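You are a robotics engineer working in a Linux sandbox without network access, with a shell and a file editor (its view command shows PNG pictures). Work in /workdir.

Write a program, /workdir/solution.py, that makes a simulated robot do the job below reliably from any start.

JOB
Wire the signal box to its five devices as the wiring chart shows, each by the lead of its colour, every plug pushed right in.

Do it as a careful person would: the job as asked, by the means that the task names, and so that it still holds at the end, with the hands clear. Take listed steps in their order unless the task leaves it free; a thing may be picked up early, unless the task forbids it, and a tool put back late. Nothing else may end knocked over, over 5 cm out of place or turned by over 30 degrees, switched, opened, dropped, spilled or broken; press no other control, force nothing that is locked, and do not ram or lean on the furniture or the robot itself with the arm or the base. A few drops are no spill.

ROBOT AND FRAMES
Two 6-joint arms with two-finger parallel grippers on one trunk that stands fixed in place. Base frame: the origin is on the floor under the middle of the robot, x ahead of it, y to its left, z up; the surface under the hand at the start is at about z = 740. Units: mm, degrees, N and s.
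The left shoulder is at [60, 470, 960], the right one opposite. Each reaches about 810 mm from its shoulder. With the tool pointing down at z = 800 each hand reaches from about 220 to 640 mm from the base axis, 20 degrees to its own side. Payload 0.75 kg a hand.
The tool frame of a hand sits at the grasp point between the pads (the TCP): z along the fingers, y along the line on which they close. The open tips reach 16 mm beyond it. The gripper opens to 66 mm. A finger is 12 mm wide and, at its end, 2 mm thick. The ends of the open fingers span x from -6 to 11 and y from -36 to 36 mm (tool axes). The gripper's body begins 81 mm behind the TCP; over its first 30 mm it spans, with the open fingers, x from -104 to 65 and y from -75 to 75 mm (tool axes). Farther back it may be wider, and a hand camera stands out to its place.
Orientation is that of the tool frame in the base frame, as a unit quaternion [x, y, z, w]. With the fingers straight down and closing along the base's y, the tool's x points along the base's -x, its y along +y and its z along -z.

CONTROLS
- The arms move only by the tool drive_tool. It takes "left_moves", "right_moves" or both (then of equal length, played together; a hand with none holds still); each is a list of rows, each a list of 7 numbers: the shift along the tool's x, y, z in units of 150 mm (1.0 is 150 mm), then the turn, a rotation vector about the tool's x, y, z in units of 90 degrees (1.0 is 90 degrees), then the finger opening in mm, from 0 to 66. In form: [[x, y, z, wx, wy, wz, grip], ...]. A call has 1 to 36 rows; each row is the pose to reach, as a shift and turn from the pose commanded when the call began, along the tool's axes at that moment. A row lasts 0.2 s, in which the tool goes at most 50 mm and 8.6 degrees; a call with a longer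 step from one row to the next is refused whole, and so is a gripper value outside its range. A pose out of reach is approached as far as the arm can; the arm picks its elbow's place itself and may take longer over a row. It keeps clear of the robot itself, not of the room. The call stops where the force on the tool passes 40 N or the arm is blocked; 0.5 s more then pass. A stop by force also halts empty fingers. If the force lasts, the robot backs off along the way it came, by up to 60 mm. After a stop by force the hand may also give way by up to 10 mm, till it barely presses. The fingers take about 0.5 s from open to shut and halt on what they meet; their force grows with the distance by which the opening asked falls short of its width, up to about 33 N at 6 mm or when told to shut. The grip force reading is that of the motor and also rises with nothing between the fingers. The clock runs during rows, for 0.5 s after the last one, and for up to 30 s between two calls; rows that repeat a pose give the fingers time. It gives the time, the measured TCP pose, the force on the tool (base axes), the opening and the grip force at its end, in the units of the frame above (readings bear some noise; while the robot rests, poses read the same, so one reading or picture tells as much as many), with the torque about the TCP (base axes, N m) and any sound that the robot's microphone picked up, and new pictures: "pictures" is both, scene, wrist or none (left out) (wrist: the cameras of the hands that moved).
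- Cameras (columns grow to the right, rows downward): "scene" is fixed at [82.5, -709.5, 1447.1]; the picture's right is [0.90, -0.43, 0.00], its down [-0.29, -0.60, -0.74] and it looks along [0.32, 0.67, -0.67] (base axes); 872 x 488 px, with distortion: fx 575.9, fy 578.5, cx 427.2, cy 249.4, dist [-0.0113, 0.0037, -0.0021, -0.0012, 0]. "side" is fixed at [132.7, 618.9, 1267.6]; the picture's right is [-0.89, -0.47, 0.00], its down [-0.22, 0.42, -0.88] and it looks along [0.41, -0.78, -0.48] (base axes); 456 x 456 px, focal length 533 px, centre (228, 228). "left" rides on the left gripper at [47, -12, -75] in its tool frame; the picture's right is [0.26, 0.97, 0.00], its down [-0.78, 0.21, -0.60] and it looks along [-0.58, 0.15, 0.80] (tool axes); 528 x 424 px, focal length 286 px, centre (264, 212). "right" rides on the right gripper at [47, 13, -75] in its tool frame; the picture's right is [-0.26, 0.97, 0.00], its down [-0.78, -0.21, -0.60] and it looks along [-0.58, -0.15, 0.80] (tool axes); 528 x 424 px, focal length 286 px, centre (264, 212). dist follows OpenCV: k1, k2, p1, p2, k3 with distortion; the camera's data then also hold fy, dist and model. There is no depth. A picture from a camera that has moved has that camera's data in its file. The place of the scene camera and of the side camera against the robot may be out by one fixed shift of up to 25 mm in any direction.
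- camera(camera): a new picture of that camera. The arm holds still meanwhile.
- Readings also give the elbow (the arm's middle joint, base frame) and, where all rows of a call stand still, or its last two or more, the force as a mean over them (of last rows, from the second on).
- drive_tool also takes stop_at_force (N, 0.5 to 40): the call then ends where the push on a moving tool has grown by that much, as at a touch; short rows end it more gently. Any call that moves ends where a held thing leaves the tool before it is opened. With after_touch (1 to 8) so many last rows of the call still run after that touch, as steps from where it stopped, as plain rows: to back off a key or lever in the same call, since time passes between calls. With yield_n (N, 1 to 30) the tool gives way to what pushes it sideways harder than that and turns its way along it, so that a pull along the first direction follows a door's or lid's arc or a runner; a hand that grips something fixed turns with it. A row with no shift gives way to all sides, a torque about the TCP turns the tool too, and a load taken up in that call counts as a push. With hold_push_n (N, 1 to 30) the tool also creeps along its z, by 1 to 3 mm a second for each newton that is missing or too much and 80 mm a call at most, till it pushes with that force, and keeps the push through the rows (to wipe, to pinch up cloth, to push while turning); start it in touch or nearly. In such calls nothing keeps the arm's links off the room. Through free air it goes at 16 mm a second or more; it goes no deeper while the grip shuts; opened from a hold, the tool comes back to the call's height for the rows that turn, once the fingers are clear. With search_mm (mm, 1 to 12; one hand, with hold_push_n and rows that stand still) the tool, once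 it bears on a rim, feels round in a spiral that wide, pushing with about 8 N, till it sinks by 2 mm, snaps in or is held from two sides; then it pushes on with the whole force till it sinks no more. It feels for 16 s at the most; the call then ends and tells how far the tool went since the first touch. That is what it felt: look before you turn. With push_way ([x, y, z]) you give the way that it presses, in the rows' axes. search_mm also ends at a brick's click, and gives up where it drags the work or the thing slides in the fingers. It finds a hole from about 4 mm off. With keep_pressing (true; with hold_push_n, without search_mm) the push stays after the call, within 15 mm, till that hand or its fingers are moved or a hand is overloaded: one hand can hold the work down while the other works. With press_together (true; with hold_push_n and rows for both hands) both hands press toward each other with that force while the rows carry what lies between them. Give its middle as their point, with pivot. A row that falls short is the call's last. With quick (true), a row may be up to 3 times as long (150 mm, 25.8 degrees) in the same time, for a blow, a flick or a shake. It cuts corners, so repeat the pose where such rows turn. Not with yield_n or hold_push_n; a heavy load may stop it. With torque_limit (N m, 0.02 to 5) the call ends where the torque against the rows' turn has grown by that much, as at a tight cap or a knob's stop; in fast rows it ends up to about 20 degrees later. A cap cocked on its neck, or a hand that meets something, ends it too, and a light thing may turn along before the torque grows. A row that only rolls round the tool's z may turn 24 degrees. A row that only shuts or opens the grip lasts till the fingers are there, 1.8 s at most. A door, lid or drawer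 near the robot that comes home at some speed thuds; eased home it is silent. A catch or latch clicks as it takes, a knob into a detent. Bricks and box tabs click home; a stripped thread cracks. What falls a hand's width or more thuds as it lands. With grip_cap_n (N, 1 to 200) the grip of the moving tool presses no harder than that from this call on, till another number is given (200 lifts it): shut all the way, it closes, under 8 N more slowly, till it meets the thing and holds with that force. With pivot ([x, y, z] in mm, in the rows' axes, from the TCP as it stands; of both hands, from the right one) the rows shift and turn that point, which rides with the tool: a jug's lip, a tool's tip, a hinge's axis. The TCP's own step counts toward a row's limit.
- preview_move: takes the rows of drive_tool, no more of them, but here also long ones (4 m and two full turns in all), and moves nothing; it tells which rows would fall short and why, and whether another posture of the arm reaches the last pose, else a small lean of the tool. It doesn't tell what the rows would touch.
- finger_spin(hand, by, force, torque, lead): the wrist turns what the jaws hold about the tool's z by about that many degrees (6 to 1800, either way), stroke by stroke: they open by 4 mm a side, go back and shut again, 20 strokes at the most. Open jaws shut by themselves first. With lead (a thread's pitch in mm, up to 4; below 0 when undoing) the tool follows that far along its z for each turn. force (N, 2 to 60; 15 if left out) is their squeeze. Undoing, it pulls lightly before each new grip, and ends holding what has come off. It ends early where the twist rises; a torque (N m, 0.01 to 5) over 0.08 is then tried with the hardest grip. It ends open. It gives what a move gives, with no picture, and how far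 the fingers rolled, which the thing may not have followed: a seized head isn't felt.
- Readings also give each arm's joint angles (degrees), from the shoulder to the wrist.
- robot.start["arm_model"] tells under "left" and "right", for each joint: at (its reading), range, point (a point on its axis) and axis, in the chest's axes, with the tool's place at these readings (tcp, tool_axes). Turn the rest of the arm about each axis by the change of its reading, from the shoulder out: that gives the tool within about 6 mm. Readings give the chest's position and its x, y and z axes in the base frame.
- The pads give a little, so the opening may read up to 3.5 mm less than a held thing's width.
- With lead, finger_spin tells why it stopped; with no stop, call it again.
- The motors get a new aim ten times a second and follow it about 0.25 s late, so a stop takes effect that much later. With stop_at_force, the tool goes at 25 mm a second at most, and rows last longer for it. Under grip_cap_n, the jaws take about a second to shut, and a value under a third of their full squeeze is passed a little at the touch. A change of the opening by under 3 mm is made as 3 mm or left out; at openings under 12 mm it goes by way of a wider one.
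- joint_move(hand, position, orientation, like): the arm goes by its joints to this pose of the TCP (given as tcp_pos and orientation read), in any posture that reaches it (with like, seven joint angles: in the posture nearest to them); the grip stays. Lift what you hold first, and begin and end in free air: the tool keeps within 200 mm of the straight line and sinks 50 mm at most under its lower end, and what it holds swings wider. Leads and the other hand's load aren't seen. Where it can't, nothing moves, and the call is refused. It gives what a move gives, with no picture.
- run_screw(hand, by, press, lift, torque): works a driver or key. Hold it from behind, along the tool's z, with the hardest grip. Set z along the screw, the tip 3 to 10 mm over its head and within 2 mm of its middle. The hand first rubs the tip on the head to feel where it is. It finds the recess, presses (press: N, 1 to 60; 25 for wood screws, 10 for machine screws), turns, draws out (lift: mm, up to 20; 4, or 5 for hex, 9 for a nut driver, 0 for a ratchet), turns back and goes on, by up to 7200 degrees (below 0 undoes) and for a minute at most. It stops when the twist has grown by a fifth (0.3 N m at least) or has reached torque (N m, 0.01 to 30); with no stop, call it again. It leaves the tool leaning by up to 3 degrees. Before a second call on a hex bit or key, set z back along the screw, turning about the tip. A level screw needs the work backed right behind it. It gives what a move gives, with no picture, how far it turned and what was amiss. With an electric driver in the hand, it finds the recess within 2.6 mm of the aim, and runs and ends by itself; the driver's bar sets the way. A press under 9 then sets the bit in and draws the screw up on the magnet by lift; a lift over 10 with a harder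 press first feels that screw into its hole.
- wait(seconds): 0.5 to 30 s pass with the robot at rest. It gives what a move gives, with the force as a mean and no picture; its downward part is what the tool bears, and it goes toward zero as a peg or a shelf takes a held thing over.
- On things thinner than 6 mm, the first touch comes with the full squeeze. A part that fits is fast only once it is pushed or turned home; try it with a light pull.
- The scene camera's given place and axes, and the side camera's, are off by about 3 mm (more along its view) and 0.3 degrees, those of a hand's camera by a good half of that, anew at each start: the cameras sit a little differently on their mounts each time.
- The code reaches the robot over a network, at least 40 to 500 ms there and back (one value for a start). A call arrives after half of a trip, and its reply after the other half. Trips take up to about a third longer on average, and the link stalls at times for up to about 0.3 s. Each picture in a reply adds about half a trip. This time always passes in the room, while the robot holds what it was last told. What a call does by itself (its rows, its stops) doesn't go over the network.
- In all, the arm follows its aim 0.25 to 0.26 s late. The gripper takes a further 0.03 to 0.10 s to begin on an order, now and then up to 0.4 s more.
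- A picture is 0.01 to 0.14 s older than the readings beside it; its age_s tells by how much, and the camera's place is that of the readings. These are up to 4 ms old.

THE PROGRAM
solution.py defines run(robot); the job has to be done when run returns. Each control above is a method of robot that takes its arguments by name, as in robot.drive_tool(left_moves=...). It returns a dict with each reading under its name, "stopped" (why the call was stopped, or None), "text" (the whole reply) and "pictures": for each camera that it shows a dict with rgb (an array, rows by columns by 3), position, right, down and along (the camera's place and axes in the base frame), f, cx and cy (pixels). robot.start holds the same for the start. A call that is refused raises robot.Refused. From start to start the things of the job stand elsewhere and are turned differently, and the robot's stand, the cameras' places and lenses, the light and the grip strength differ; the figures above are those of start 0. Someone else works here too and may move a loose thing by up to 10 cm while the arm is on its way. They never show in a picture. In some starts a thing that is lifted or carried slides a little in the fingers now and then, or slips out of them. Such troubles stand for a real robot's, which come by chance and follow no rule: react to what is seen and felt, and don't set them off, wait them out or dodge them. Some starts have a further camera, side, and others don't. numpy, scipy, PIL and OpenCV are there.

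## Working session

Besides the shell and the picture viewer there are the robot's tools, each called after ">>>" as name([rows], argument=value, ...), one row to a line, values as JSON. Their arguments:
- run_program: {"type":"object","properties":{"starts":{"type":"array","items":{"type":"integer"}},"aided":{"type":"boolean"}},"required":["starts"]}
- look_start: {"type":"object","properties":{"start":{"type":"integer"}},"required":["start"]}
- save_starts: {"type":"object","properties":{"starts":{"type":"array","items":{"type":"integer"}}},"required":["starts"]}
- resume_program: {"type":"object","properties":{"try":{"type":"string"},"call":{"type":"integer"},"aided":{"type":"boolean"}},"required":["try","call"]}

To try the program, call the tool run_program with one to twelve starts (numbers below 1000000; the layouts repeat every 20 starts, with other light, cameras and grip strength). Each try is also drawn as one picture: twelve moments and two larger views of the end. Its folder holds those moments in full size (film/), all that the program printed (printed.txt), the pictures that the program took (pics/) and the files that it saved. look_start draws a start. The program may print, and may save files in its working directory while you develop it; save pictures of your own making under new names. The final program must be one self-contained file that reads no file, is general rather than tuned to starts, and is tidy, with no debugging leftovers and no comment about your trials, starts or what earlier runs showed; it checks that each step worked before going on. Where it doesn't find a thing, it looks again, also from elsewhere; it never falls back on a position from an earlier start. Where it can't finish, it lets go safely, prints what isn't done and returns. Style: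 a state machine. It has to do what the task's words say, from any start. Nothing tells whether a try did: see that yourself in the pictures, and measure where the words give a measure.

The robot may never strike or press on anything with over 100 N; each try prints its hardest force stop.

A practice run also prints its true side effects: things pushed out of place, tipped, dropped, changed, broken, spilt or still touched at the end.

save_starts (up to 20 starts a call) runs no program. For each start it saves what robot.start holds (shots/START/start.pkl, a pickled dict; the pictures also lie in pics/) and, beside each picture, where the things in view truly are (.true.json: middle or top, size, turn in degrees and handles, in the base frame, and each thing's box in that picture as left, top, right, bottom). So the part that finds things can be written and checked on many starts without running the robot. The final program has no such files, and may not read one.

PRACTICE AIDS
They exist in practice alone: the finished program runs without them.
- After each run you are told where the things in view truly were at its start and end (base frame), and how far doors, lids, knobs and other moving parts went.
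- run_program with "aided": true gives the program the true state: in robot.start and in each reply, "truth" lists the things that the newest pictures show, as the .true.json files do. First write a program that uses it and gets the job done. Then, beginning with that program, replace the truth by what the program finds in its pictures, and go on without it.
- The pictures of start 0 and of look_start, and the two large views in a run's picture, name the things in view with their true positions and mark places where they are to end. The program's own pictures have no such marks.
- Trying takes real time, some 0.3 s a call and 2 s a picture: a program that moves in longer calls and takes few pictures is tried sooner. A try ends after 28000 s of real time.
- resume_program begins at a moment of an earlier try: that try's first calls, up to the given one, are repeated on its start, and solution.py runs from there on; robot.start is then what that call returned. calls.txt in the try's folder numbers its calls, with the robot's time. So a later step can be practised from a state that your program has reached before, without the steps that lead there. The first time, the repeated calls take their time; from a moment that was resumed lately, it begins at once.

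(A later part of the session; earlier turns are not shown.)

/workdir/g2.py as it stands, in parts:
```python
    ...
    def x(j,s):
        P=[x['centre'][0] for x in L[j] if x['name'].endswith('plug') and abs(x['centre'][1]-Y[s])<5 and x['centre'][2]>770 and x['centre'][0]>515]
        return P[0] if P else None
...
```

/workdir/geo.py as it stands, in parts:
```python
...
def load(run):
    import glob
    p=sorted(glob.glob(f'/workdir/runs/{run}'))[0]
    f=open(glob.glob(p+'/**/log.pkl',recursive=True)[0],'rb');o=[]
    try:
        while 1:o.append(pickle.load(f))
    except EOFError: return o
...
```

>>> run_program(starts=[39,44,47,49,52,54,55,57,59,73,79,81], aided=true)

```text
start 39: the program ran to its end; ended at 639 s after 341 calls; force stops 0; side effects: none; picture: runs/023_start39/film.png
truly, at the start (base frame, mm): green lead middle [271.0, -7.0, 743.0]; green plug middle [368.0, 86.0, 748.0], turned -60.0 degrees; green plug middle [401.0, 28.0, 748.0], turned -60.0 degrees; yellow lead middle [377.0, 102.0, 747.0]; yellow plug middle [505.0, 63.0, 748.0], turned -126.0 degrees; yellow plug middle [467.0, 9.0, 748.0], turned -126.0 degrees; blue lead middle [324.0, -283.0, 743.0]; blue plug middle [429.0, -200.0, 748.0], turned -66.0 degrees; blue plug middle [456.0, -260.0, 748.0], turned -69.0 degrees; orange lead middle [302.0, -131.0, 743.0]; orange plug middle [430.0, -90.0, 748.0], turned -86.0 degrees; orange plug middle [434.0, -155.0, 748.0], turned -86.0 degrees; red lead middle [285.0, -323.0, 745.0]; red plug middle [414.0, -360.0, 748.0], turned -120.0 degrees; red plug middle [382.0, -417.0, 748.0], turned -119.0 degrees; wiring chart middle [757.0, -105.0, 908.0], turned -89.0 degrees
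truly, at the end (base frame, mm): green lead middle [406.0, 6.0, 760.0]; green plug middle [533.0, 60.0, 782.0], turned -91.0 degrees; green plug middle [533.0, -40.0, 782.0], turned -90.0 degrees; yellow lead middle [425.0, 10.0, 769.0]; yellow plug middle [533.0, 150.0, 782.0], turned -90.0 degrees; yellow plug middle [533.0, -120.0, 782.0], turned -90.0 degrees; blue lead middle [414.0, -185.0, 761.0]; blue plug middle [533.0, -80.0, 782.0], turned -90.0 degrees; blue plug middle [533.0, -290.0, 782.0], turned -90.0 degrees; orange lead middle [409.0, -284.0, 762.0]; orange plug middle [533.0, -200.0, 782.0], turned -90.0 degrees; orange plug middle [533.0, -365.0, 782.0], turned -90.0 degrees; red lead middle [426.0, -299.0, 766.0]; red plug middle [533.0, -160.0, 782.0], turned -90.0 degrees; red plug middle [533.0, -440.0, 782.0], turned -90.0 degrees
END 10 342 calls

start 44: the program ran to its end; ended at 631 s after 333 calls; force stops 0; side effects: none; picture: runs/023_start44/film.png
truly, at the start (base frame, mm): green lead middle [332.0, 94.0, 743.0]; green plug middle [430.0, 192.0, 748.0], turned -58.0 degrees; green plug middle [457.0, 131.0, 748.0], turned -58.0 degrees; yellow lead middle [290.0, -20.0, 743.0]; yellow plug middle [421.0, 18.0, 748.0], turned -83.0 degrees; yellow plug middle [417.0, -24.0, 748.0], turned -82.0 degrees; blue lead middle [284.0, -265.0, 743.0]; blue plug middle [393.0, -186.0, 748.0], turned -68.0 degrees; blue plug middle [418.0, -247.0, 748.0], turned -68.0 degrees; orange lead middle [332.0, -133.0, 743.0]; orange plug middle [455.0, -113.0, 748.0], turned -83.0 degrees; orange plug middle [462.0, -178.0, 748.0], turned -84.0 degrees; red lead middle [359.0, -400.0, 743.0]; red plug middle [483.0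, -349.0, 748.0], turned -82.0 degrees; red plug middle [492.0, -414.0, 748.0], turned -82.0 degrees; wiring chart middle [754.0, -142.0, 908.0], turned -95.0 degrees
truly, at the end (base frame, mm): green lead middle [406.0, 11.0, 762.0]; green plug middle [533.0, 60.0, 782.0], turned -90.0 degrees; green plug middle [533.0, -40.0, 782.0], turned -90.0 degrees; yellow lead middle [424.0, 15.0, 764.0]; yellow plug middle [533.0, 150.0, 782.0], turned -89.0 degrees; yellow plug middle [533.0, -120.0, 783.0], turned -90.0 degrees; blue lead middle [414.0, -191.0, 761.0]; blue plug middle [533.0, -80.0, 782.0], turned -90.0 degrees; blue plug middle [533.0, -290.0, 782.0], turned -90.0 degrees; orange lead middle [432.0, -288.0, 772.0]; orange plug middle [533.0, -200.0, 781.0], turned -89.0 degrees; orange plug middle [533.0, -365.0, 782.0], turned -91.0 degrees; red lead middle [427.0, -300.0, 762.0]; red plug middle [533.0, -160.0, 782.0], turned -90.0 degrees; red plug middle [533.0, -440.0, 782.0], turned -90.0 degrees
END 10 334 calls

start 47: the program ran to its end; ended at 584 s after 380 calls; force stops 0; side effects: none; picture: runs/023_start47/film.png
truly, at the start (base frame, mm): green lead middle [364.0, 86.0, 743.0]; green plug middle [459.0, 184.0, 748.0], turned -58.0 degrees; green plug middle [491.0, 126.0, 748.0], turned -57.0 degrees; yellow lead middle [323.0, -9.0, 743.0]; yellow plug middle [454.0, 21.0, 748.0], turned -88.0 degrees; yellow plug middle [452.0, -28.0, 748.0], turned -88.0 degrees; blue lead middle [338.0, -248.0, 743.0]; blue plug middle [469.0, -231.0, 748.0], turned -98.0 degrees; blue plug middle [466.0, -297.0, 748.0], turned -96.0 degrees; orange lead middle [315.0, -89.0, 743.0]; orange plug middle [448.0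, -72.0, 748.0], turned -97.0 degrees; orange plug middle [440.0, -138.0, 748.0], turned -97.0 degrees; red lead middle [304.0, -369.0, 743.0]; red plug middle [438.0, -361.0, 748.0], turned -102.0 degrees; red plug middle [425.0, -426.0, 748.0], turned -102.0 degrees
truly, at the end (base frame, mm): green lead middle [406.0, 11.0, 762.0]; green plug middle [533.0, 60.0, 782.0], turned -90.0 degrees; green plug middle [533.0, -40.0, 783.0], turned -89.0 degrees; yellow lead middle [424.0, 14.0, 767.0]; yellow plug middle [533.0, 150.0, 782.0], turned -89.0 degrees; yellow plug middle [533.0, -120.0, 783.0], turned -90.0 degrees; blue lead middle [414.0, -190.0, 761.0]; blue plug middle [533.0, -81.0, 782.0], turned -88.0 degrees; blue plug middle [533.0, -290.0, 782.0], turned -90.0 degrees; orange lead middle [409.0, -284.0, 762.0]; orange plug middle [533.0, -200.0, 783.0], turned -89.0 degrees; orange plug middle [533.0, -365.0, 782.0], turned -90.0 degrees; red lead middle [427.0, -300.0, 761.0]; red plug middle [533.0, -160.0, 782.0], turned -89.0 degrees; red plug middle [533.0, -440.0, 782.0], turned -90.0 degrees
END 10 381 calls

start 49: the program ran to its end; ended at 580 s after 362 calls; force stops 0; side effects: none; picture: runs/023_start49/film.png
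truly, at the start (base frame, mm): green lead middle [344.0, 171.0, 743.0]; green plug middle [478.0, 177.0, 748.0], turned -102.0 degrees; green plug middle [465.0, 112.0, 748.0], turned -102.0 degrees; yellow lead middle [277.0, 34.0, 743.0]; yellow plug middle [410.0, 15.0, 748.0], turned -112.0 degrees; yellow plug middle [385.0, -46.0, 748.0], turned -112.0 degrees; blue lead middle [319.0, -295.0, 743.0]; blue plug middle [408.0, -195.0, 748.0], turned -56.0 degrees; blue plug middle [445.0, -249.0, 748.0], turned -56.0 degrees; orange lead middle [387.0, -71.0, 743.0]; orange plug middle [509.0, -6.0, 748.0], turned -103.0 degrees; orange plug middle [494.0, -70.0, 748.0], turned -103.0 degrees; red lead middle [364.0, -408.0, 743.0]; red plug middle [473.0, -330.0, 748.0], turned -69.0 degrees; red plug middle [497.0, -392.0, 748.0], turned -69.0 degrees
truly, at the end (base frame, mm): green lead middle [406.0, 16.0, 762.0]; green plug middle [533.0, 60.0, 782.0], turned -91.0 degrees; green plug middle [533.0, -40.0, 783.0], turned -90.0 degrees; yellow lead middle [423.0, 15.0, 765.0]; yellow plug middle [533.0, 150.0, 782.0], turned -89.0 degrees; yellow plug middle [532.0, -120.0, 783.0], turned -89.0 degrees; blue lead middle [414.0, -186.0, 759.0]; blue plug middle [533.0, -80.0, 782.0], turned -90.0 degrees; blue plug middle [533.0, -290.0, 781.0], turned -90.0 degrees; orange lead middle [421.0, -311.0, 762.0]; orange plug middle [534.0, -200.0, 782.0], turned -90.0 degrees; orange plug middle [533.0, -365.0, 782.0], turned -90.0 degrees; red lead middle [427.0, -299.0, 762.0]; red plug middle [533.0, -160.0, 782.0], turned -90.0 degrees; red plug middle [533.0, -440.0, 782.0], turned -90.0 degrees
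END 10 363 calls

start 52: the program ran to its end; ended at 682 s after 373 calls; force stops 0; side effects: none; picture: runs/023_start52/film.png
truly, at the start (base frame, mm): green lead middle [376.0, 242.0, 743.0]; green plug middle [504.0, 203.0, 748.0], turned -121.0 degrees; green plug middle [470.0, 147.0, 748.0], turned -121.0 degrees; yellow lead middle [360.0, 32.0, 743.0]; yellow plug middle [492.0, 56.0, 748.0], turned -94.0 degrees; yellow plug middle [488.0, -9.0, 748.0], turned -94.0 degrees; blue lead middle [293.0, -289.0, 743.0]; blue plug middle [400.0, -206.0, 748.0], turned -66.0 degrees; blue plug middle [426.0, -266.0, 748.0], turned -66.0 degrees; orange lead middle [339.0, -153.0, 743.0]; orange plug middle [456.0, -87.0, 748.0], turned -75.0 degrees; orange plug middle [473.0, -151.0, 748.0], turned -75.0 degrees; red lead middle [302.0, -423.0, 743.0]; red plug middle [430.0, -383.0, 748.0], turned -87.0 degrees; red plug middle [434.0, -449.0, 748.0], turned -87.0 degrees
truly, at the end (base frame, mm): green lead middle [406.0, 9.0, 762.0]; green plug middle [533.0, 60.0, 782.0], turned -90.0 degrees; green plug middle [533.0, -40.0, 782.0], turned -90.0 degrees; yellow lead middle [425.0, 13.0, 760.0]; yellow plug middle [533.0, 150.0, 781.0], turned -89.0 degrees; yellow plug middle [533.0, -120.0, 782.0], turned -90.0 degrees; blue lead middle [414.0, -186.0, 760.0]; blue plug middle [533.0, -80.0, 782.0], turned -90.0 degrees; blue plug middle [533.0, -290.0, 782.0], turned -90.0 degrees; orange lead middle [409.0, -282.0, 761.0]; orange plug middle [533.0, -200.0, 782.0], turned -90.0 degrees; orange plug middle [533.0, -365.0, 782.0], turned -90.0 degrees; red lead middle [425.0, -299.0, 765.0]; red plug middle [533.0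, -160.0, 782.0], turned -90.0 degrees; red plug middle [533.0, -440.0, 782.0], turned -90.0 degrees
END 10 374 calls

start 54: the program ran to its end; ended at 572 s after 346 calls; force stops 0; side effects: none; picture: runs/023_start54/film.png
truly, at the start (base frame, mm): green lead middle [347.0, 127.0, 743.0]; green plug middle [466.0, 189.0, 748.0], turned -77.0 degrees; green plug middle [481.0, 124.0, 748.0], turned -77.0 degrees; yellow lead middle [306.0, 26.0, 743.0]; yellow plug middle [432.0, 75.0, 748.0], turned -83.0 degrees; yellow plug middle [440.0, 9.0, 748.0], turned -83.0 degrees; blue lead middle [293.0, -250.0, 743.0]; blue plug middle [426.0, -232.0, 748.0], turned -97.0 degrees; blue plug middle [418.0, -298.0, 748.0], turned -97.0 degrees; orange lead middle [312.0, -136.0, 743.0]; orange plug middle [439.0, -91.0, 748.0], turned -85.0 degrees; orange plug middle [445.0, -157.0, 748.0], turned -85.0 degrees; red lead middle [336.0, -365.0, 743.0]; red plug middle [470.0, -350.0, 748.0], turned -98.0 degrees; red plug middle [461.0, -416.0, 748.0], turned -98.0 degrees; wiring chart middle [764.0, -123.0, 908.0], turned -96.0 degrees
truly, at the end (base frame, mm): green lead middle [406.0, 10.0, 762.0]; green plug middle [533.0, 60.0, 782.0], turned -90.0 degrees; green plug middle [533.0, -40.0, 782.0], turned -91.0 degrees; yellow lead middle [425.0, 15.0, 761.0]; yellow plug middle [533.0, 150.0, 782.0], turned -90.0 degrees; yellow plug middle [533.0, -120.0, 782.0], turned -90.0 degrees; blue lead middle [415.0, -197.0, 762.0]; blue plug middle [533.0, -80.0, 782.0], turned -90.0 degrees; blue plug middle [533.0, -290.0, 782.0], turned -91.0 degrees; orange lead middle [440.0, -280.0, 765.0]; orange plug middle [533.0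, -200.0, 782.0], turned -90.0 degrees; orange plug middle [533.0, -365.0, 782.0], turned -91.0 degrees; red lead middle [426.0, -299.0, 766.0]; red plug middle [533.0, -160.0, 782.0], turned -90.0 degrees; red plug middle [533.0, -440.0, 782.0], turned -91.0 degrees
END 10 347 calls

start 55: the program ran to its end; ended at 826 s after 428 calls; force stops 0; side effects: none; picture: runs/023_start55/film.png
truly, at the start (base frame, mm): green lead middle [363.0, 176.0, 743.0]; green plug middle [495.0, 201.0, 748.0], turned -93.0 degrees; green plug middle [492.0, 135.0, 748.0], turned -93.0 degrees; yellow lead middle [282.0, 14.0, 743.0]; yellow plug middle [411.0, 43.0, 748.0], turned -93.0 degrees; yellow plug middle [413.0, -18.0, 748.0], turned -93.0 degrees; blue lead middle [346.0, -200.0, 743.0]; blue plug middle [479.0, -220.0, 748.0], turned -113.0 degrees; blue plug middle [453.0, -281.0, 748.0], turned -113.0 degrees; orange lead middle [353.0, -2.0, 746.0]; orange plug middle [501.0, -18.0, 748.0], turned -107.0 degrees; orange plug middle [447.0, -80.0, 748.0], turned -106.0 degrees; red lead middle [364.0, -427.0, 743.0]; red plug middle [487.0, -372.0, 748.0], turned -80.0 degrees; red plug middle [498.0, -437.0, 748.0], turned -80.0 degrees
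truly, at the end (base frame, mm): green lead middle [406.0, 11.0, 760.0]; green plug middle [533.0, 60.0, 782.0], turned -89.0 degrees; green plug middle [533.0, -40.0, 782.0], turned -90.0 degrees; yellow lead middle [424.0, 13.0, 766.0]; yellow plug middle [533.0, 150.0, 782.0], turned -89.0 degrees; yellow plug middle [533.0, -120.0, 782.0], turned -90.0 degrees; blue lead middle [415.0, -185.0, 760.0]; blue plug middle [533.0, -80.0, 782.0], turned -90.0 degrees; blue plug middle [533.0, -290.0, 782.0], turned -90.0 degrees; orange lead middle [409.0, -283.0, 762.0]; orange plug middle [533.0, -200.0, 782.0], turned -90.0 degrees; orange plug middle [533.0, -365.0, 782.0], turned -90.0 degrees; red lead middle [426.0, -300.0, 762.0]; red plug middle [533.0, -160.0, 782.0], turned -89.0 degrees; red plug middle [533.0, -440.0, 782.0], turned -90.0 degrees
END 10 429 calls

start 57: the program ran to its end; ended at 991 s after 561 calls; force stops 0; side effects: none; picture: runs/023_start57/film.png
truly, at the start (base frame, mm): green lead middle [365.0, 115.0, 745.0]; green plug middle [456.0, 197.0, 748.0], turned -66.0 degrees; green plug middle [496.0, 167.0, 748.0], turned -58.0 degrees; yellow lead middle [279.0, 48.0, 745.0]; yellow plug middle [400.0, 5.0, 748.0], turned -130.0 degrees; yellow plug middle [373.0, -57.0, 748.0], turned -123.0 degrees; blue lead middle [315.0, -215.0, 743.0]; blue plug middle [450.0, -208.0, 748.0], turned -101.0 degrees; blue plug middle [437.0, -273.0, 748.0], turned -101.0 degrees; orange lead middle [362.0, 37.0, 743.0]; orange plug middle [492.0, 2.0, 748.0], turned -124.0 degrees; orange plug middle [458.0, -57.0, 748.0], turned -117.0 degrees; red lead middle [294.0, -377.0, 743.0]; red plug middle [429.0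, -377.0, 748.0], turned -104.0 degrees; red plug middle [413.0, -441.0, 748.0], turned -104.0 degrees
truly, at the end (base frame, mm): green lead middle [430.0, -43.0, 761.0]; green plug middle [533.0, 60.0, 782.0], turned -89.0 degrees; green plug middle [533.0, -40.0, 781.0], turned -90.0 degrees; yellow lead middle [470.0, -22.0, 779.0]; yellow plug middle [533.0, -120.0, 783.0], turned -90.0 degrees; yellow plug middle [533.0, 150.0, 782.0], turned -88.0 degrees; blue lead middle [467.0, -165.0, 768.0]; blue plug middle [533.0, -80.0, 782.0], turned -89.0 degrees; blue plug middle [533.0, -289.0, 782.0], turned -92.0 degrees; orange lead middle [450.0, -220.0, 771.0]; orange plug middle [533.0, -200.0, 782.0], turned -91.0 degrees; orange plug middle [534.0, -365.0, 782.0], turned -90.0 degrees; red lead middle [428.0, -303.0, 759.0]; red plug middle [533.0, -160.0, 781.0], turned -91.0 degrees; red plug middle [534.0, -440.0, 782.0], turned -90.0 degrees
END 10 562 calls

start 59: the program ran to its end; ended at 614 s after 380 calls; force stops 0; side effects: none; picture: runs/023_start59/film.png
truly, at the start (base frame, mm): green lead middle [271.0, -7.0, 743.0]; green plug middle [368.0, 86.0, 748.0], turned -60.0 degrees; green plug middle [401.0, 28.0, 748.0], turned -60.0 degrees; yellow lead middle [377.0, 102.0, 747.0]; yellow plug middle [505.0, 63.0, 748.0], turned -126.0 degrees; yellow plug middle [467.0, 9.0, 748.0], turned -126.0 degrees; blue lead middle [324.0, -283.0, 743.0]; blue plug middle [429.0, -200.0, 748.0], turned -66.0 degrees; blue plug middle [456.0, -260.0, 748.0], turned -69.0 degrees; orange lead middle [302.0, -131.0, 743.0]; orange plug middle [430.0, -90.0, 748.0], turned -86.0 degrees; orange plug middle [434.0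, -155.0, 748.0], turned -86.0 degrees; red lead middle [285.0, -323.0, 745.0]; red plug middle [414.0, -360.0, 748.0], turned -120.0 degrees; red plug middle [382.0, -417.0, 748.0], turned -119.0 degrees
truly, at the end (base frame, mm): green lead middle [406.0, 5.0, 760.0]; green plug middle [533.0, 60.0, 782.0], turned -90.0 degrees; green plug middle [533.0, -40.0, 782.0], turned -90.0 degrees; yellow lead middle [425.0, 9.0, 769.0]; yellow plug middle [533.0, 150.0, 782.0], turned -90.0 degrees; yellow plug middle [533.0, -120.0, 782.0], turned -90.0 degrees; blue lead middle [414.0, -184.0, 760.0]; blue plug middle [533.0, -80.0, 782.0], turned -90.0 degrees; blue plug middle [533.0, -290.0, 782.0], turned -91.0 degrees; orange lead middle [410.0, -285.0, 762.0]; orange plug middle [533.0, -200.0, 782.0], turned -90.0 degrees; orange plug middle [533.0, -365.0, 782.0], turned -90.0 degrees; red lead middle [426.0, -300.0, 765.0]; red plug middle [533.0, -160.0, 782.0], turned -90.0 degrees; red plug middle [533.0, -440.0, 782.0], turned -90.0 degrees
END 10 381 calls

start 73: the program ran to its end; ended at 919 s after 555 calls; force stops 0; side effects: none; picture: runs/023_start73/film.png
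truly, at the start (base frame, mm): green lead middle [325.0, 119.0, 744.0]; green plug middle [444.0, 180.0, 748.0], turned -76.0 degrees; green plug middle [461.0, 116.0, 748.0], turned -79.0 degrees; yellow lead middle [283.0, 49.0, 744.0]; yellow plug middle [413.0, 12.0, 748.0], turned -119.0 degrees; yellow plug middle [380.0, -45.0, 748.0], turned -121.0 degrees; blue lead middle [303.0, -255.0, 743.0]; blue plug middle [433.0, -220.0, 748.0], turned -89.0 degrees; blue plug middle [434.0, -286.0, 748.0], turned -89.0 degrees; orange lead middle [349.0, -91.0, 743.0]; orange plug middle [484.0, -85.0, 748.0], turned -102.0 degrees; orange plug middle [470.0, -150.0, 748.0], turned -102.0 degrees; red lead middle [365.0, -467.0, 743.0]; red plug middle [462.0, -373.0, 748.0], turned -60.0 degrees; red plug middle [495.0, -431.0, 748.0], turned -60.0 degrees
truly, at the end (base frame, mm): green lead middle [465.0, -52.0, 764.0]; green plug middle [533.0, 60.0, 781.0], turned -89.0 degrees; green plug middle [533.0, -40.0, 782.0], turned -91.0 degrees; yellow lead middle [478.0, -12.0, 780.0]; yellow plug middle [533.0, 150.0, 782.0], turned -90.0 degrees; yellow plug middle [533.0, -120.0, 782.0], turned -90.0 degrees; blue lead middle [424.0, -212.0, 762.0]; blue plug middle [533.0, -80.0, 782.0], turned -88.0 degrees; blue plug middle [533.0, -290.0, 782.0], turned -90.0 degrees; orange lead middle [415.0, -272.0, 765.0]; orange plug middle [533.0, -200.0, 782.0], turned -90.0 degrees; orange plug middle [533.0, -365.0, 782.0], turned -90.0 degrees; red lead middle [428.0, -288.0, 764.0]; red plug middle [533.0, -160.0, 782.0], turned -90.0 degrees; red plug middle [533.0, -440.0, 782.0], turned -91.0 degrees
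END 10 556 calls

start 79: the program ran to its end; ended at 1042 s after 583 calls; force stops 3, the hardest at 40 N; side effects: none; picture: runs/023_start79/film.png
truly, at the start (base frame, mm): green lead middle [271.0, -7.0, 743.0]; green plug middle [368.0, 86.0, 748.0], turned -60.0 degrees; green plug middle [401.0, 28.0, 748.0], turned -60.0 degrees; yellow lead middle [377.0, 102.0, 747.0]; yellow plug middle [505.0, 63.0, 748.0], turned -126.0 degrees; yellow plug middle [467.0, 9.0, 748.0], turned -126.0 degrees; blue lead middle [324.0, -283.0, 743.0]; blue plug middle [429.0, -200.0, 748.0], turned -66.0 degrees; blue plug middle [456.0, -260.0, 748.0], turned -69.0 degrees; orange lead middle [302.0, -131.0, 743.0]; orange plug middle [430.0, -90.0, 748.0], turned -86.0 degrees; orange plug middle [434.0, -155.0, 748.0], turned -86.0 degrees; red lead middle [285.0, -323.0, 745.0]; red plug middle [414.0, -360.0, 748.0], turned -120.0 degrees; red plug middle [382.0, -417.0, 748.0], turned -119.0 degrees; wiring chart middle [757.0, -105.0, 908.0], turned -89.0 degrees
truly, at the end (base frame, mm): green lead middle [406.0, 15.0, 759.0]; green plug middle [533.0, 60.0, 782.0], turned -89.0 degrees; green plug middle [533.0, -40.0, 781.0], turned -90.0 degrees; yellow lead middle [426.0, 8.0, 767.0]; yellow plug middle [533.0, 150.0, 782.0], turned -90.0 degrees; yellow plug middle [533.0, -120.0, 782.0], turned -90.0 degrees; blue lead middle [415.0, -186.0, 757.0]; blue plug middle [533.0, -80.0, 781.0], turned -91.0 degrees; blue plug middle [533.0, -290.0, 782.0], turned -90.0 degrees; orange lead middle [409.0, -285.0, 762.0]; orange plug middle [533.0, -200.0, 782.0], turned -90.0 degrees; orange plug middle [533.0, -365.0, 782.0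], turned -90.0 degrees; red lead middle [426.0, -300.0, 765.0]; red plug middle [533.0, -160.0, 782.0], turned -89.0 degrees; red plug middle [533.0, -440.0, 782.0], turned -90.0 degrees
END 10 584 calls

start 81: the program ran to its end; ended at 693 s after 405 calls; force stops 0; side effects: none; picture: runs/023_start81/film.png
truly, at the start (base frame, mm): green lead middle [291.0, 161.0, 743.0]; green plug middle [425.0, 168.0, 748.0], turned -101.0 degrees; green plug middle [412.0, 103.0, 748.0], turned -101.0 degrees; yellow lead middle [343.0, 80.0, 743.0]; yellow plug middle [481.0, 72.0, 748.0], turned -115.0 degrees; yellow plug middle [453.0, 13.0, 748.0], turned -115.0 degrees; blue lead middle [354.0, -278.0, 743.0]; blue plug middle [487.0, -263.0, 748.0], turned -97.0 degrees; blue plug middle [479.0, -328.0, 748.0], turned -97.0 degrees; orange lead middle [335.0, -155.0, 743.0]; orange plug middle [433.0, -63.0, 748.0], turned -61.0 degrees; orange plug middle [465.0, -121.0, 748.0], turned -61.0 degrees; red lead middle [322.0, -398.0, 743.0]; red plug middle [454.0, -371.0, 748.0], turned -93.0 degrees; red plug middle [451.0, -437.0, 748.0], turned -93.0 degrees; wiring chart middle [747.0, -142.0, 908.0], turned -93.0 degrees
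truly, at the end (base frame, mm): green lead middle [406.0, 10.0, 762.0]; green plug middle [533.0, 60.0, 782.0], turned -90.0 degrees; green plug middle [533.0, -39.0, 782.0], turned -92.0 degrees; yellow lead middle [426.0, 8.0, 761.0]; yellow plug middle [533.0, 150.0, 782.0], turned -89.0 degrees; yellow plug middle [533.0, -120.0, 782.0], turned -90.0 degrees; blue lead middle [421.0, -208.0, 763.0]; blue plug middle [533.0, -80.0, 782.0], turned -89.0 degrees; blue plug middle [533.0, -290.0, 782.0], turned -90.0 degrees; orange lead middle [415.0, -256.0, 766.0]; orange plug middle [533.0, -200.0, 781.0], turned -91.0 degrees; orange plug middle [533.0, -365.0, 782.0], turned -90.0 degrees; red lead middle [432.0, -279.0, 766.0]; red plug middle [533.0, -160.0, 781.0], turned -89.0 degrees; red plug middle [533.0, -440.0, 782.0], turned -91.0 degrees
END 10 406 calls
```

```bash
cd /workdir; cat fe.py | head -30; grep -nE 'gap 3|>3 |inspect' runs/023_start49/states.txt | cut -c1-160; ls runs/023_start49; python odd.py 023_start79 023_start73 023_start57 | cut -c1-160
```

```text
"""probes of long feels: tip after the approach and after each press"""
import pickle,sys,re,glob,numpy as np
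np.set_printoptions(precision=1,suppress=True,linewidth=220,sign=' ')
lim=int(sys.argv[1])
for d in sorted(sum((glob.glob('runs/%s*/states.txt'%r) for r in sys.argv[2:]),[])):
    try: T=pickle.load(open(d[:-10]+'trace.pkl','rb'))
    except: continue
    for l in open(d):
        m=re.match(r' *(\d+) (.) feel +(\d+)c',l)
        if m and int(m.group(3))>lim:
            b=int(m.group(1));ts=[t for t in T if b-int(m.group(3))<t['n']<=b];o=[]
            for i,t in enumerate(ts):
                if t['press'] is not None:
                    if ts[i-1]['press'] is None: o.append([ts[i-1]['tip'][0]])
                    o[-1].append(t['tip'][0])
                    if i+1==len(ts) or ts[i+1]['press'] is None: o[-1]='/'.join('%.1f'%x for x in o[-1])+'(%.1f,%.1f)'%tuple(t['tip'][1:])
            print(d[5:-11],b,m.group(2),ts[0]['socket'],' '.join(o))
3:  8 r choose    0c  0.0s > peer  yellow->3 [387 -44] -25 own 0.51 UNSURE CROSSED pinch [  0   0  68   0]
110:280 r choose    0c  0.0s > approach  yellow->3 [388 -46] -45 own 0.96 pinch [ 0  0  0  0]
111:281 r approach  1c  0.3s > plan  yellow->3 [388 -47] -46 own 0.98 pinch [ 0  0  0  0]
118:      gap 3 1.8
122:      gap 3 0.0
136:348 r choose    0c  0.0s > inspect  
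142:      gap 3 -0.7
147:359 l inspect  11c  3.0s > None  
calls.txt
film
film.png
log.pkl
pics
printed.txt
solution.py
states.txt
trace.pkl
== 023_start79
 9 r choose 0c > search 1
 11 l search 2c > choose 
  ok  74 r  red->4  pinch [ 0  0  0  0] w 15.2 [0.0, -1.2, -0.7] feel 24
119 r approach 1c > choose 
  ok 120 r  red->STOP  pinch [ 0  0  0  0] w 14.8 [0.0, -0.0, -1.4] feel 29
195 r approach 1c > choose 
223 r approach 1c > plan green->1 [ 404 26] 30 own 0.94 CROSSED pinch [ 0 0 43 0]
223 r plan 0c > grasp tilt 20 where -9.5 roll 0.0
234 r grasp 11c > carry w 14.8
237 r aim 2c > feel hole [-0.1 0.1] held [-10.1 -0.3 15.1] [ 0. 0.5 -0.7]
243 r feel 6c > push tip [ 7. -0.6 -0.4] F [-14.7 -5.4 0.4] snap False
249 r push 6c > release tip [ 9.2 -0.3 -0.5] F [-27.3 -1.1 -8.9] snap False
 gap 1 4.5
253 r release 4c > regrasp 
260 r regrasp 7c > push w 15.2
266 r push 6c > release tip [ 7.4 -0.2 3.7] F [-29. -2.6 -5.3] snap False
 gap 1 4.5
270 r release 4c > regrasp 
277 r regrasp 7c > push w 14.8
280 r push 3c > release tip [ 6.8 0. 1.2] F [-2.4 -3.2 2.3] snap False
 gap 1 3.8
284 r release 4c > regrasp 
291 r regrasp 7c > push w 15.2
297 r push 6c > put_aside tip [ 7.6 0.5 -0.7] F [ 2.6 5.1 4.1] snap False
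299 r put_aside 2c > lay_down 
308 r approach 1c > plan green->1 [435 -26] 16 own 0.94 AHEAD pinch [ 0 0 0 0]
308 r plan 0c > grasp tilt 20 where -9.5 spot [390. -90.] -7
317 r grasp 9c > lay_down w 15.2
325 r approach 0c > tug 
335 l tug 10c > let_go at [494. -6. 748.] w 0.0
339 l approach 0c > tug 
352 r tug 13c > let_go at [ 499.7 48.6 748. ] w 3.0
358 l approach 2c > plan green->CHUCK [ 375 86] 40 own 0.96 pinch [ 0 0 0 0]
358 l plan 0c > grasp tilt 20 where -9.5 roll -0.0
367 l grasp 9c > carry w 14.8
370 l aim 2c > put_aside hole [-0.1 0.1] held [-10.3 1.7 15.7] [ 0. -11.8 0.2]
372 l put_aside 2c > lay_down 
382 r approach 2c > plan yellow->DOOR [ 485 62] 39 own 0.98 pinch [ 0 0 2 0]
382 r plan 0c > grasp tilt 30 where -9.5 spot [ 370. 130.] 34
391 r grasp 9c > lay_down w 15.2
  ok 454 r  yellow->3  CROSSED pinch [  0   0  42   0] w 14.8 [-0.0, -0.1, -0.3] feel 6
482 r approach 1c > choose 
  ok 483 r  green->1  CROSSED pinch [ 0  0  0  0] w 14.8 [-0.0, -0.2, -0.7] feel 23
528 r choose 0c > inspect 
535 r inspect 7c > regrasp 
542 r regrasp 7c > push w 14.8
543 r push 1c > release tip [10.1 0.5 -0.2] F [-33.2 -12.8 3.1] snap True
547 r choose 0c > inspect 
557 l inspect 10c > regrasp 
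564 l regrasp 7c > push w 15.2
565 l push 1c > release tip [10.6 -2.5 -0.3] F [-27.7 12.6 -0.4] snap True
569 l choose 0c > inspect 
580 r inspect 11c > None 
END ['1', '2', '3', '4', '5', 'AIR', 'CHUCK', 'DOOR', 'LAMP', 'STOP']
== 023_start73
 65 r approach 1c > plan red->4 [ 465 -374] 29 own 0.97 AHEAD pinch [ 0 0 0 0]
 65 r plan 0c > grasp tilt 13 where -9.5 spot [ 400. -370.] 34
 74 r grasp 9c > lay_down w 15.0
109 r approach 1c > choose 
110 r approach 1c > plan blue->2 [ 444 -206] 27 own 0.97 AHEAD pinch [ 0 0 0 0]
110 r plan 0c > grasp tilt 20 where -9.5 spot [ 420. -110.] 34
119 r grasp 9c > lay_down w 15.0
154 r approach 1c > choose 
208 l approach 2c > choose 
210 r approach 2c > choose 
267 l approach 2c > choose 
268 l approach 1c > plan green->1 [ 484 146] 35 own 0.48 CROSSED pinch [ 64 69 68 58]
268 l plan 0c > tug 
280 l tug 12c > let_go at [ 390. 55.2 748. ] w 3.8
284 l choose 0c > search 1
285 l search 1c > choose 
315 l approach 1c > plan green->1 [ 471 147] 47 own 0.70 CROSSED pinch [ 64 70 73 63]
315 l plan 0c > grasp tilt 24 where -9.5 roll -20.0
325 l grasp 10c > carry w 15.0
328 l aim 2c > put_aside hole [ 0. 0.] held [-7.8 0. 21.8] [ 0. 0. 0.]
330 l put_aside 2c > lay_down 
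340 r approach 2c > plan green->1 [ 456 4] 5 own 0.44 CROSSED pinch [ 98 100 96 121]
340 r plan 0c > tug 
353 l tug 13c > let_go at [408.1 -23.9 748. ] w 3.0
  ok 359 r  green->1  pinch [ 14  67   0  96] w 14.8 [0.0, -3.0, 0.2] feel 5
384 r choose 0c > inspect 
385 r inspect 1c > regrasp 
392 r regrasp 7c > push w 15.0
393 r push 1c > release tip [10.4 0.2 -0.4] F [-19.1 -2.1 3.7] snap True
397 r choose 0c > inspect 
402 r inspect 5c > regrasp 
409 r regrasp 7c > push w 15.0
410 r push 1c > release tip [10.3 -0.2 -0.1] F [-24.8 -3.8 3.2] snap True
414 r choose 0c > inspect 
424 l inspect 10c > regrasp 
431 l regrasp 7c > push w 15.0
432 l push 1c > release tip [11.7 -1.1 0.4] F [ -4.6 -10.9 -3.1] snap True
436 l choose 0c > inspect 
 gap DOOR None
437 l inspect 1c > choose 
438 l approach 1c > plan yellow->DOOR [ 510 172] 45 own 0.93 pinch [ 1 2 3 52]
438 l plan 0c > grasp tilt 20 where -9.5 roll -0.0
447 l grasp 9c > carry w 15.0
450 l aim 2c > put_aside hole [ 0.4 0.4] held [-10.4 -0.1 15.4] [ 0. 0. 0.]
452 l put_aside 2c > lay_down 
461 l approach 1c > plan yellow->DOOR [ 390 151] 102 own 0.92 pinch [ 3 0 0 11]
461 l plan 0c > grasp tilt 20 where -9.5 roll -0.0
470 l grasp 9c > carry w 20.3
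473 l aim 2c > feel hole [-0. 0.3] held [-13.6 2.3 17.2] [ 0. 12.2 -1.2]
478 l feel 5c > push tip [ 8.3 1.5 2.2] F [-5.1 6.1 1.7] snap False
484 l push 6c > aim tip [ 28.5 1.3 7.8] F [-27.2 4. 1.7] snap False
487 l aim 3c > put_aside hole [ 0.7 0.2] held [-13.6 2.3 17.2] [ 0. 12.2 -1.2]
489 l put_aside 2c > lay_down 
498 l approach 1c > plan yellow->DOOR [ 431 149] 64 own 0.93 pinch [ 0 5 0 37]
498 l plan 0c > grasp tilt 20 where -9.5 roll -0.0
507 l grasp 9c > carry w 15.2
510 l aim 2c > feel hole [ 0.1 0. ] held [-13.6 1.9 14.5] [ 0. 12.2 -1.2]
515 l feel 5c > push tip [ 6.7 1.9 2. ] F [-6.9 6.3 1.4] snap False
521 l push 6c > release tip [ 12.3 0.6 1. ] F [-21.2 -3.4 -8.6] snap False
 gap DOOR 2.9
525 l release 4c > regrasp 
532 l regrasp 7c > push w 15.4
537 l push 5c > release tip [14.2 -1.1 -1.7] F [-30. 10.5 1.6] snap True
541 l choose 0c > inspect 
552 r inspect 11c > None 
END ['1', '2', '3', '4', '5', 'AIR', 'CHUCK', 'DOOR', 'LAMP', 'STOP']
== 023_start57
 8 r choose 0c > peer yellow->3 [376 -57] -36 own 0.45 UNSURE pinch [ 0 0 0 0]
 10 r peer 2c > choose 
 37 r approach 1c > choose 
 91 r approach 1c > choose 
147 l approach 2c > choose 
149 r approach 2c > plan orange->5 [ 464 4] 55 own 0.98 pinch [ 0 1 1 0]
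149 r plan 0c > grasp tilt 20 where -9.5 roll 0.0
158 r grasp 9c > carry w 14.8
161 r aim 2c > put_aside hole [ 0. 0.] held [-12.6 -0. 13.4] [ 0. 0. 0.]
163 r put_aside 2c > lay_down 
172 r approach 1c > choose 
201 l approach 1c > choose 
228 l approach 1c > choose 
228 l choose 0c > search DOOR
241 r search 13c > choose 
270 r approach 1c > choose 
270 r choose 0c > search 3
284 r search 14c > choose 
285 r approach 1c > plan yellow->3 [ 413 -216] -56 own 0.77 CROSSED pinch [ 27 166 120 15]
285 r plan 0c > grasp tilt 20 where -45.0 spot [ 460. -280.] -34
296 r grasp 11c > lay_down w 2.6
305 r approach 1c > choose 
306 r approach 1c > plan yellow->3 [ 433 -270] -62 own 0.97 CROSSED pinch [ 0 74 48 89]
306 r plan 0c > grasp tilt 20 where -9.5 roll 0.0
317 r grasp 11c > carry w 14.8
320 r aim 2c > put_aside hole [-0.2 0. ] held [-10.1 0.1 13.1] [ 0. 0. 0.]
322 r put_aside 2c > lay_down 
332 l approach 2c > plan yellow->DOOR [ 442 14] 83 own 1.00 pinch [ 4 0 0 0]
332 l plan 0c > grasp tilt -8 where -9.5 spot [ 400. 80.] 34
341 l grasp 9c > lay_down w 14.8
350 l approach 1c > plan yellow->DOOR [ 399 58] 92 own 0.99 pinch [ 0 66 0 49]
350 l plan 0c > grasp tilt 5 where -9.5 spot [ 360. 90.] 34
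359 l grasp 9c > lay_down w 15.2
396 r approach 2c > choose 
396 r choose 0c > search 3
 gap 3 None
399 l search 3c > choose 
401 r approach 2c > plan yellow->3 [ 451 -181] -95 own 0.75 CROSSED pinch [ 57 115 91 68]
401 r plan 0c > tug 
410 r tug 9c > let_go at [474.1 -84. 748. ] w 0.0
414 r choose 0c > search 3
 gap 3 None
417 l search 3c > choose 
  ok 419 r  yellow->3  CROSSED pinch [  76  156  155  115] w 14.8 [-0.0, -1.9, -0.8] feel 6
446 r choose 0c > inspect 
448 r inspect 2c > regrasp 
455 r regrasp 7c > push w 14.8
456 r push 1c > release tip [10.9 -0.4 0.2] F [-13.3 1.8 -7.9] snap True
460 r choose 0c > inspect 
464 r inspect 4c > regrasp 
471 r regrasp 7c > push w 14.8
472 r push 1c > release tip [10.8 -0.1 0.5] F [-9.7 3.7 -5.3] snap True
476 r choose 0c > inspect 
481 r inspect 5c > regrasp 
488 r regrasp 7c > push w 14.8
489 r push 1c > release tip [10.2 0.4 -0.3] F [-10.9 5.8 -3.6] snap True
493 r choose 0c > inspect 
500 r inspect 7c > regrasp 
507 r regrasp 7c > push w 14.8
508 r push 1c > release tip [10.4 -0.8 -0. ] F [-14.3 4.2 -8.2] snap True
512 r choose 0c > inspect 
521 l inspect 9c > regrasp 
528 l regrasp 7c > push w 14.8
529 l push 1c > release tip [11.1 0.1 -0.2] F [ -5.4 -14.1 0.7] snap True
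533 l choose 0c > inspect 
535 l inspect 2c > regrasp 
542 l regrasp 7c > push w 14.8
543 l push 1c > release tip [10.5 -0.3 -0.3] F [-19.9 3.3 3.8] snap True
547 l choose 0c > inspect 
558 r inspect 11c > None 
END ['1', '2', '3', '4', '5', 'AIR', 'CHUCK', 'DOOR', 'LAMP', 'STOP']
```

```bash
cd /workdir; sed -n 108,150p runs/023_start49/states.txt | cut -c1-160; cat g2.py | head -30; python - <<'E'
import pickle,numpy as np
L=pickle.load(open('runs/023_start49/log.pkl','rb'))
print(type(L),len(L)); 
for i,e in enumerate(L):
    r=e[-1] if isinstance(e,(tuple,list)) else e
    if i>295 and isinstance(r,dict) and r.get('truth'):
        for t in r['truth']:
            if 'yellow plug' in t.get('name','') and t['middle'][1]<0: print(i,t['middle'],t.get('turn'))
E
```

```text
      gap 2 -1.2
280 r release   4c  0.3s > choose  
280 r choose    0c  0.0s > approach  yellow->3 [388 -46] -45 own 0.96 pinch [ 0  0  0  0]
281 r approach  1c  0.3s > plan  yellow->3 [388 -47] -46 own 0.98 pinch [ 0  0  0  0]
281 r plan      0c  0.0s > grasp  tilt 20 where -9.5 roll 0.0
290 r grasp     9c  0.0s > carry  w 15.0
291 r carry     1c  0.0s > aim  
293 r aim       2c  0.5s > feel  hole [-0.1 -0. ] held [-10.7   0.4  23.8] [-0.  -0.6 -0.6]
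299 r feel      6c  0.0s > push  tip [ 6.7 -0.5  0.9] F [-14.2  -4.7  -1.1] snap False
305 r push      6c  0.0s > release  tip [ 11.5   0.2   3. ] F [-33.8  -5.8   2.4] snap False
      gap 3 1.8
309 r release   4c  0.2s > regrasp  
316 r regrasp   7c  0.0s > push  w 15.0
317 r push      1c  0.0s > release  tip [ 9.7 -0.8  0.5] F [-13.3   2.1  -8.8] snap True
      gap 3 0.0
321 r release   4c  0.2s > choose  
321 r choose    0c  0.0s > approach  orange->5 [ 365 -126] 117 own 0.69 pinch [ 14  39   0   8]
322 r approach  1c  0.2s > choose  
322 r choose    0c  0.0s > approach  orange->5 [ 374 -127] 54 own 0.95 pinch [ 14  81   3  75]
323 r approach  1c  0.2s > plan  orange->5 [ 374 -126] 55 own 0.99 pinch [ 14  74   0  66]
323 r plan      0c  0.0s > grasp  tilt 20 where -9.5 roll 0.0
333 r grasp    10c  0.0s > carry  w 15.0
334 r carry     1c  0.0s > aim  
336 r aim       2c  0.5s > feel  hole [ 0.2  0.1] held [-10.2   0.9  19.1] [-0.  -0.4 -0.6]
341 r feel      5c  0.0s > push  tip [ 5.1  0.2 -0.4] F [-11.9  -3.5  -1.8] snap False
344 r push      3c  0.0s > release  tip [12.1  0.1 -0.6] F [-26.8  -4.    3.7] snap True
      gap 5 -0.9
348 r release   4c  0.3s > choose  
348 r choose    0c  0.0s > inspect  
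      gap STOP -1.1
      gap LAMP -0.9
      gap AIR -0.4
      gap 5 -1.1
      gap 4 -1.1
      gap 3 -0.7
      gap 2 -1.0
      gap 1 -1.4
      gap CHUCK -1.2
      gap DOOR -1.1
359 l inspect  11c  3.0s > None  
END ['1', '2', '3', '4', '5', 'AIR', 'CHUCK', 'DOOR', 'LAMP', 'STOP']
"""true depth after release, and at the end"""
import glob,re,sys,pickle,collections,numpy as np
Y={'DOOR':150,'CHUCK':60,'1':-40,'2':-80,'3':-120,'4':-160,'5':-200,'AIR':-290,'LAMP':-365,'STOP':-440}
C=collections.Counter();N=collections.defaultdict(collections.Counter)
for d in sorted(sum((glob.glob('runs/%s_*/states.txt'%r) for r in sys.argv[1:]),[])):
    S=open(d).read().split('\n');L=[]
    f=open(d[:-10]+'log.pkl','rb')
    try:
        while 1: L.append(pickle.load(f)[2].get('truth',[]))
    except EOFError: pass
    def x(j,s):
        P=[x['centre'][0] for x in L[j] if x['name'].endswith('plug') and abs(x['centre'][1]-Y[s])<5 and x['centre'][2]>770 and x['centre'][0]>515]
        return P[0] if P else None
    last={}
    for k,l in enumerate(S):
        m=re.match(r' +gap (\w+) (-?\d\S*)',l)
        if m and 'release' in S[k+1] and '> choose' in S[k+1]:
            i=int(S[k+1].split()[0]);s=m.group(1);last[s]=x(i,s)
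            N[int(re.search(r'(\d+)c',S[k-1]).group(1)),'snap True' in S[k-1]][last[s]]+=1
    for s in last:
        e=next((x(j,s) for j in range(len(L)-1,0,-1) if x(j,s)),None);C[last[s],e]+=1
print(sorted(C.items(),key=str));print({k:dict(v) for k,v in sorted(N.items())})
<class 'tuple'> 3
```

```bash
cd /workdir; cat > ld.py <<'E'
import pickle
def load(run):
    L=[];f=open('runs/%s/log.pkl'%run,'rb')
    try:
        while 1: L.append(pickle.load(f))
    except EOFError: pass
    return L
E
python - <<'E'
from ld import load
L=load('023_start49')
for i in list(range(290,324))+list(range(350,360)):
    n,a,r=L[i]
    h=[l for l in r.get('text','').split('\n') if l.startswith('heard')]
    t=[(x['centre'],x.get('yaw',x.get('turn'))) for x in r.get('truth',[]) if x['name']=='yellow plug' and abs(x['centre'][1]+120)<30]
    if h or t: print(i,h,t)
print([x for x in L[321][2]['truth'] if x['name']=='yellow plug'])
E
python g2.py 023 022
```

```text
291 [] [([487.0, -117.0, 817.0], -91.0)]
292 [] [([488.0, -132.0, 815.0], -91.0)]
293 [] [([502.0, -118.0, 784.0], -91.0)]
294 [] [([507.0, -117.0, 782.0], -90.0)]
295 [] [([512.0, -118.0, 781.0], -90.0)]
296 [] [([517.0, -118.0, 782.0], -90.0)]
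297 [] [([524.0, -120.0, 783.0], -90.0)]
298 [] [([525.0, -120.0, 783.0], -90.0)]
299 [] [([528.0, -120.0, 783.0], -89.0)]
300 [] [([529.0, -120.0, 783.0], -89.0)]
301 [] [([529.0, -120.0, 783.0], -89.0)]
302 [] [([530.0, -120.0, 783.0], -89.0)]
303 [] [([530.0, -120.0, 784.0], -90.0)]
304 [] [([530.0, -120.0, 784.0], -90.0)]
305 [] [([530.0, -120.0, 784.0], -90.0)]
306 [] [([530.0, -120.0, 783.0], -89.0)]
307 [] [([530.0, -120.0, 783.0], -90.0)]
308 [] [([530.0, -120.0, 783.0], -90.0)]
309 [] [([530.0, -120.0, 783.0], -90.0)]
310 [] [([530.0, -120.0, 783.0], -90.0)]
311 [] [([530.0, -120.0, 783.0], -90.0)]
312 [] [([530.0, -120.0, 783.0], -90.0)]
313 [] [([530.0, -120.0, 783.0], -90.0)]
314 [] [([530.0, -120.0, 783.0], -90.0)]
315 [] [([530.0, -120.0, 783.0], -89.0)]
316 [] [([530.0, -120.0, 783.0], -89.0)]
317 [] [([532.0, -120.0, 783.0], -89.0)]
318 [] [([532.0, -120.0, 783.0], -89.0)]
319 [] [([532.0, -120.0, 783.0], -89.0)]
320 [] [([532.0, -120.0, 783.0], -89.0)]
321 [] [([532.0, -120.0, 783.0], -89.0)]
322 [] [([532.0, -120.0, 783.0], -89.0)]
323 [] [([532.0, -120.0, 783.0], -89.0)]
350 [] [([532.0, -120.0, 783.0], -89.0)]
351 [] [([532.0, -120.0, 783.0], -89.0)]
352 [] [([532.0, -120.0, 783.0], -89.0)]
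353 [] [([532.0, -120.0, 783.0], -89.0)]
354 [] [([532.0, -120.0, 783.0], -89.0)]
355 [] [([532.0, -120.0, 783.0], -89.0)]
356 [] [([532.0, -120.0, 783.0], -89.0)]
357 [] [([532.0, -120.0, 783.0], -89.0)]
358 [] [([532.0, -120.0, 783.0], -89.0)]
359 [] [([532.0, -120.0, 783.0], -89.0)]
[{'name': 'yellow plug', 'centre': [533.0, 150.0, 782.0], 'size': [16.0, 16.0, 45.0], 'yaw': -89.0, 'tilt': 90, 'foot_top_z': [774.0, 790.0]}, {'name': 'yellow plug', 'centre': [532.0, -120.0, 783.0], 'size': [16.0, 16.0, 45.0], 'yaw': -89.0, 'tilt': 88, 'foot_top_z': [774.0, 792.0]}]
[((532.0, 532.0), 1), ((533.0, 533.0), 189), ((534.0, 533.0), 15), ((534.0, 534.0), 14)]
{(1, True): {533.0: 48, 534.0: 2, 532.0: 1}, (2, True): {534.0: 1, 533.0: 1}, (3, True): {533.0: 90, 534.0: 21}, (4, True): {534.0: 10, 533.0: 65}, (5, True): {533.0: 21, 534.0: 2}, (6, False): {533.0: 1}, (6, True): {533.0: 5}, (7, True): {533.0: 1}}
```

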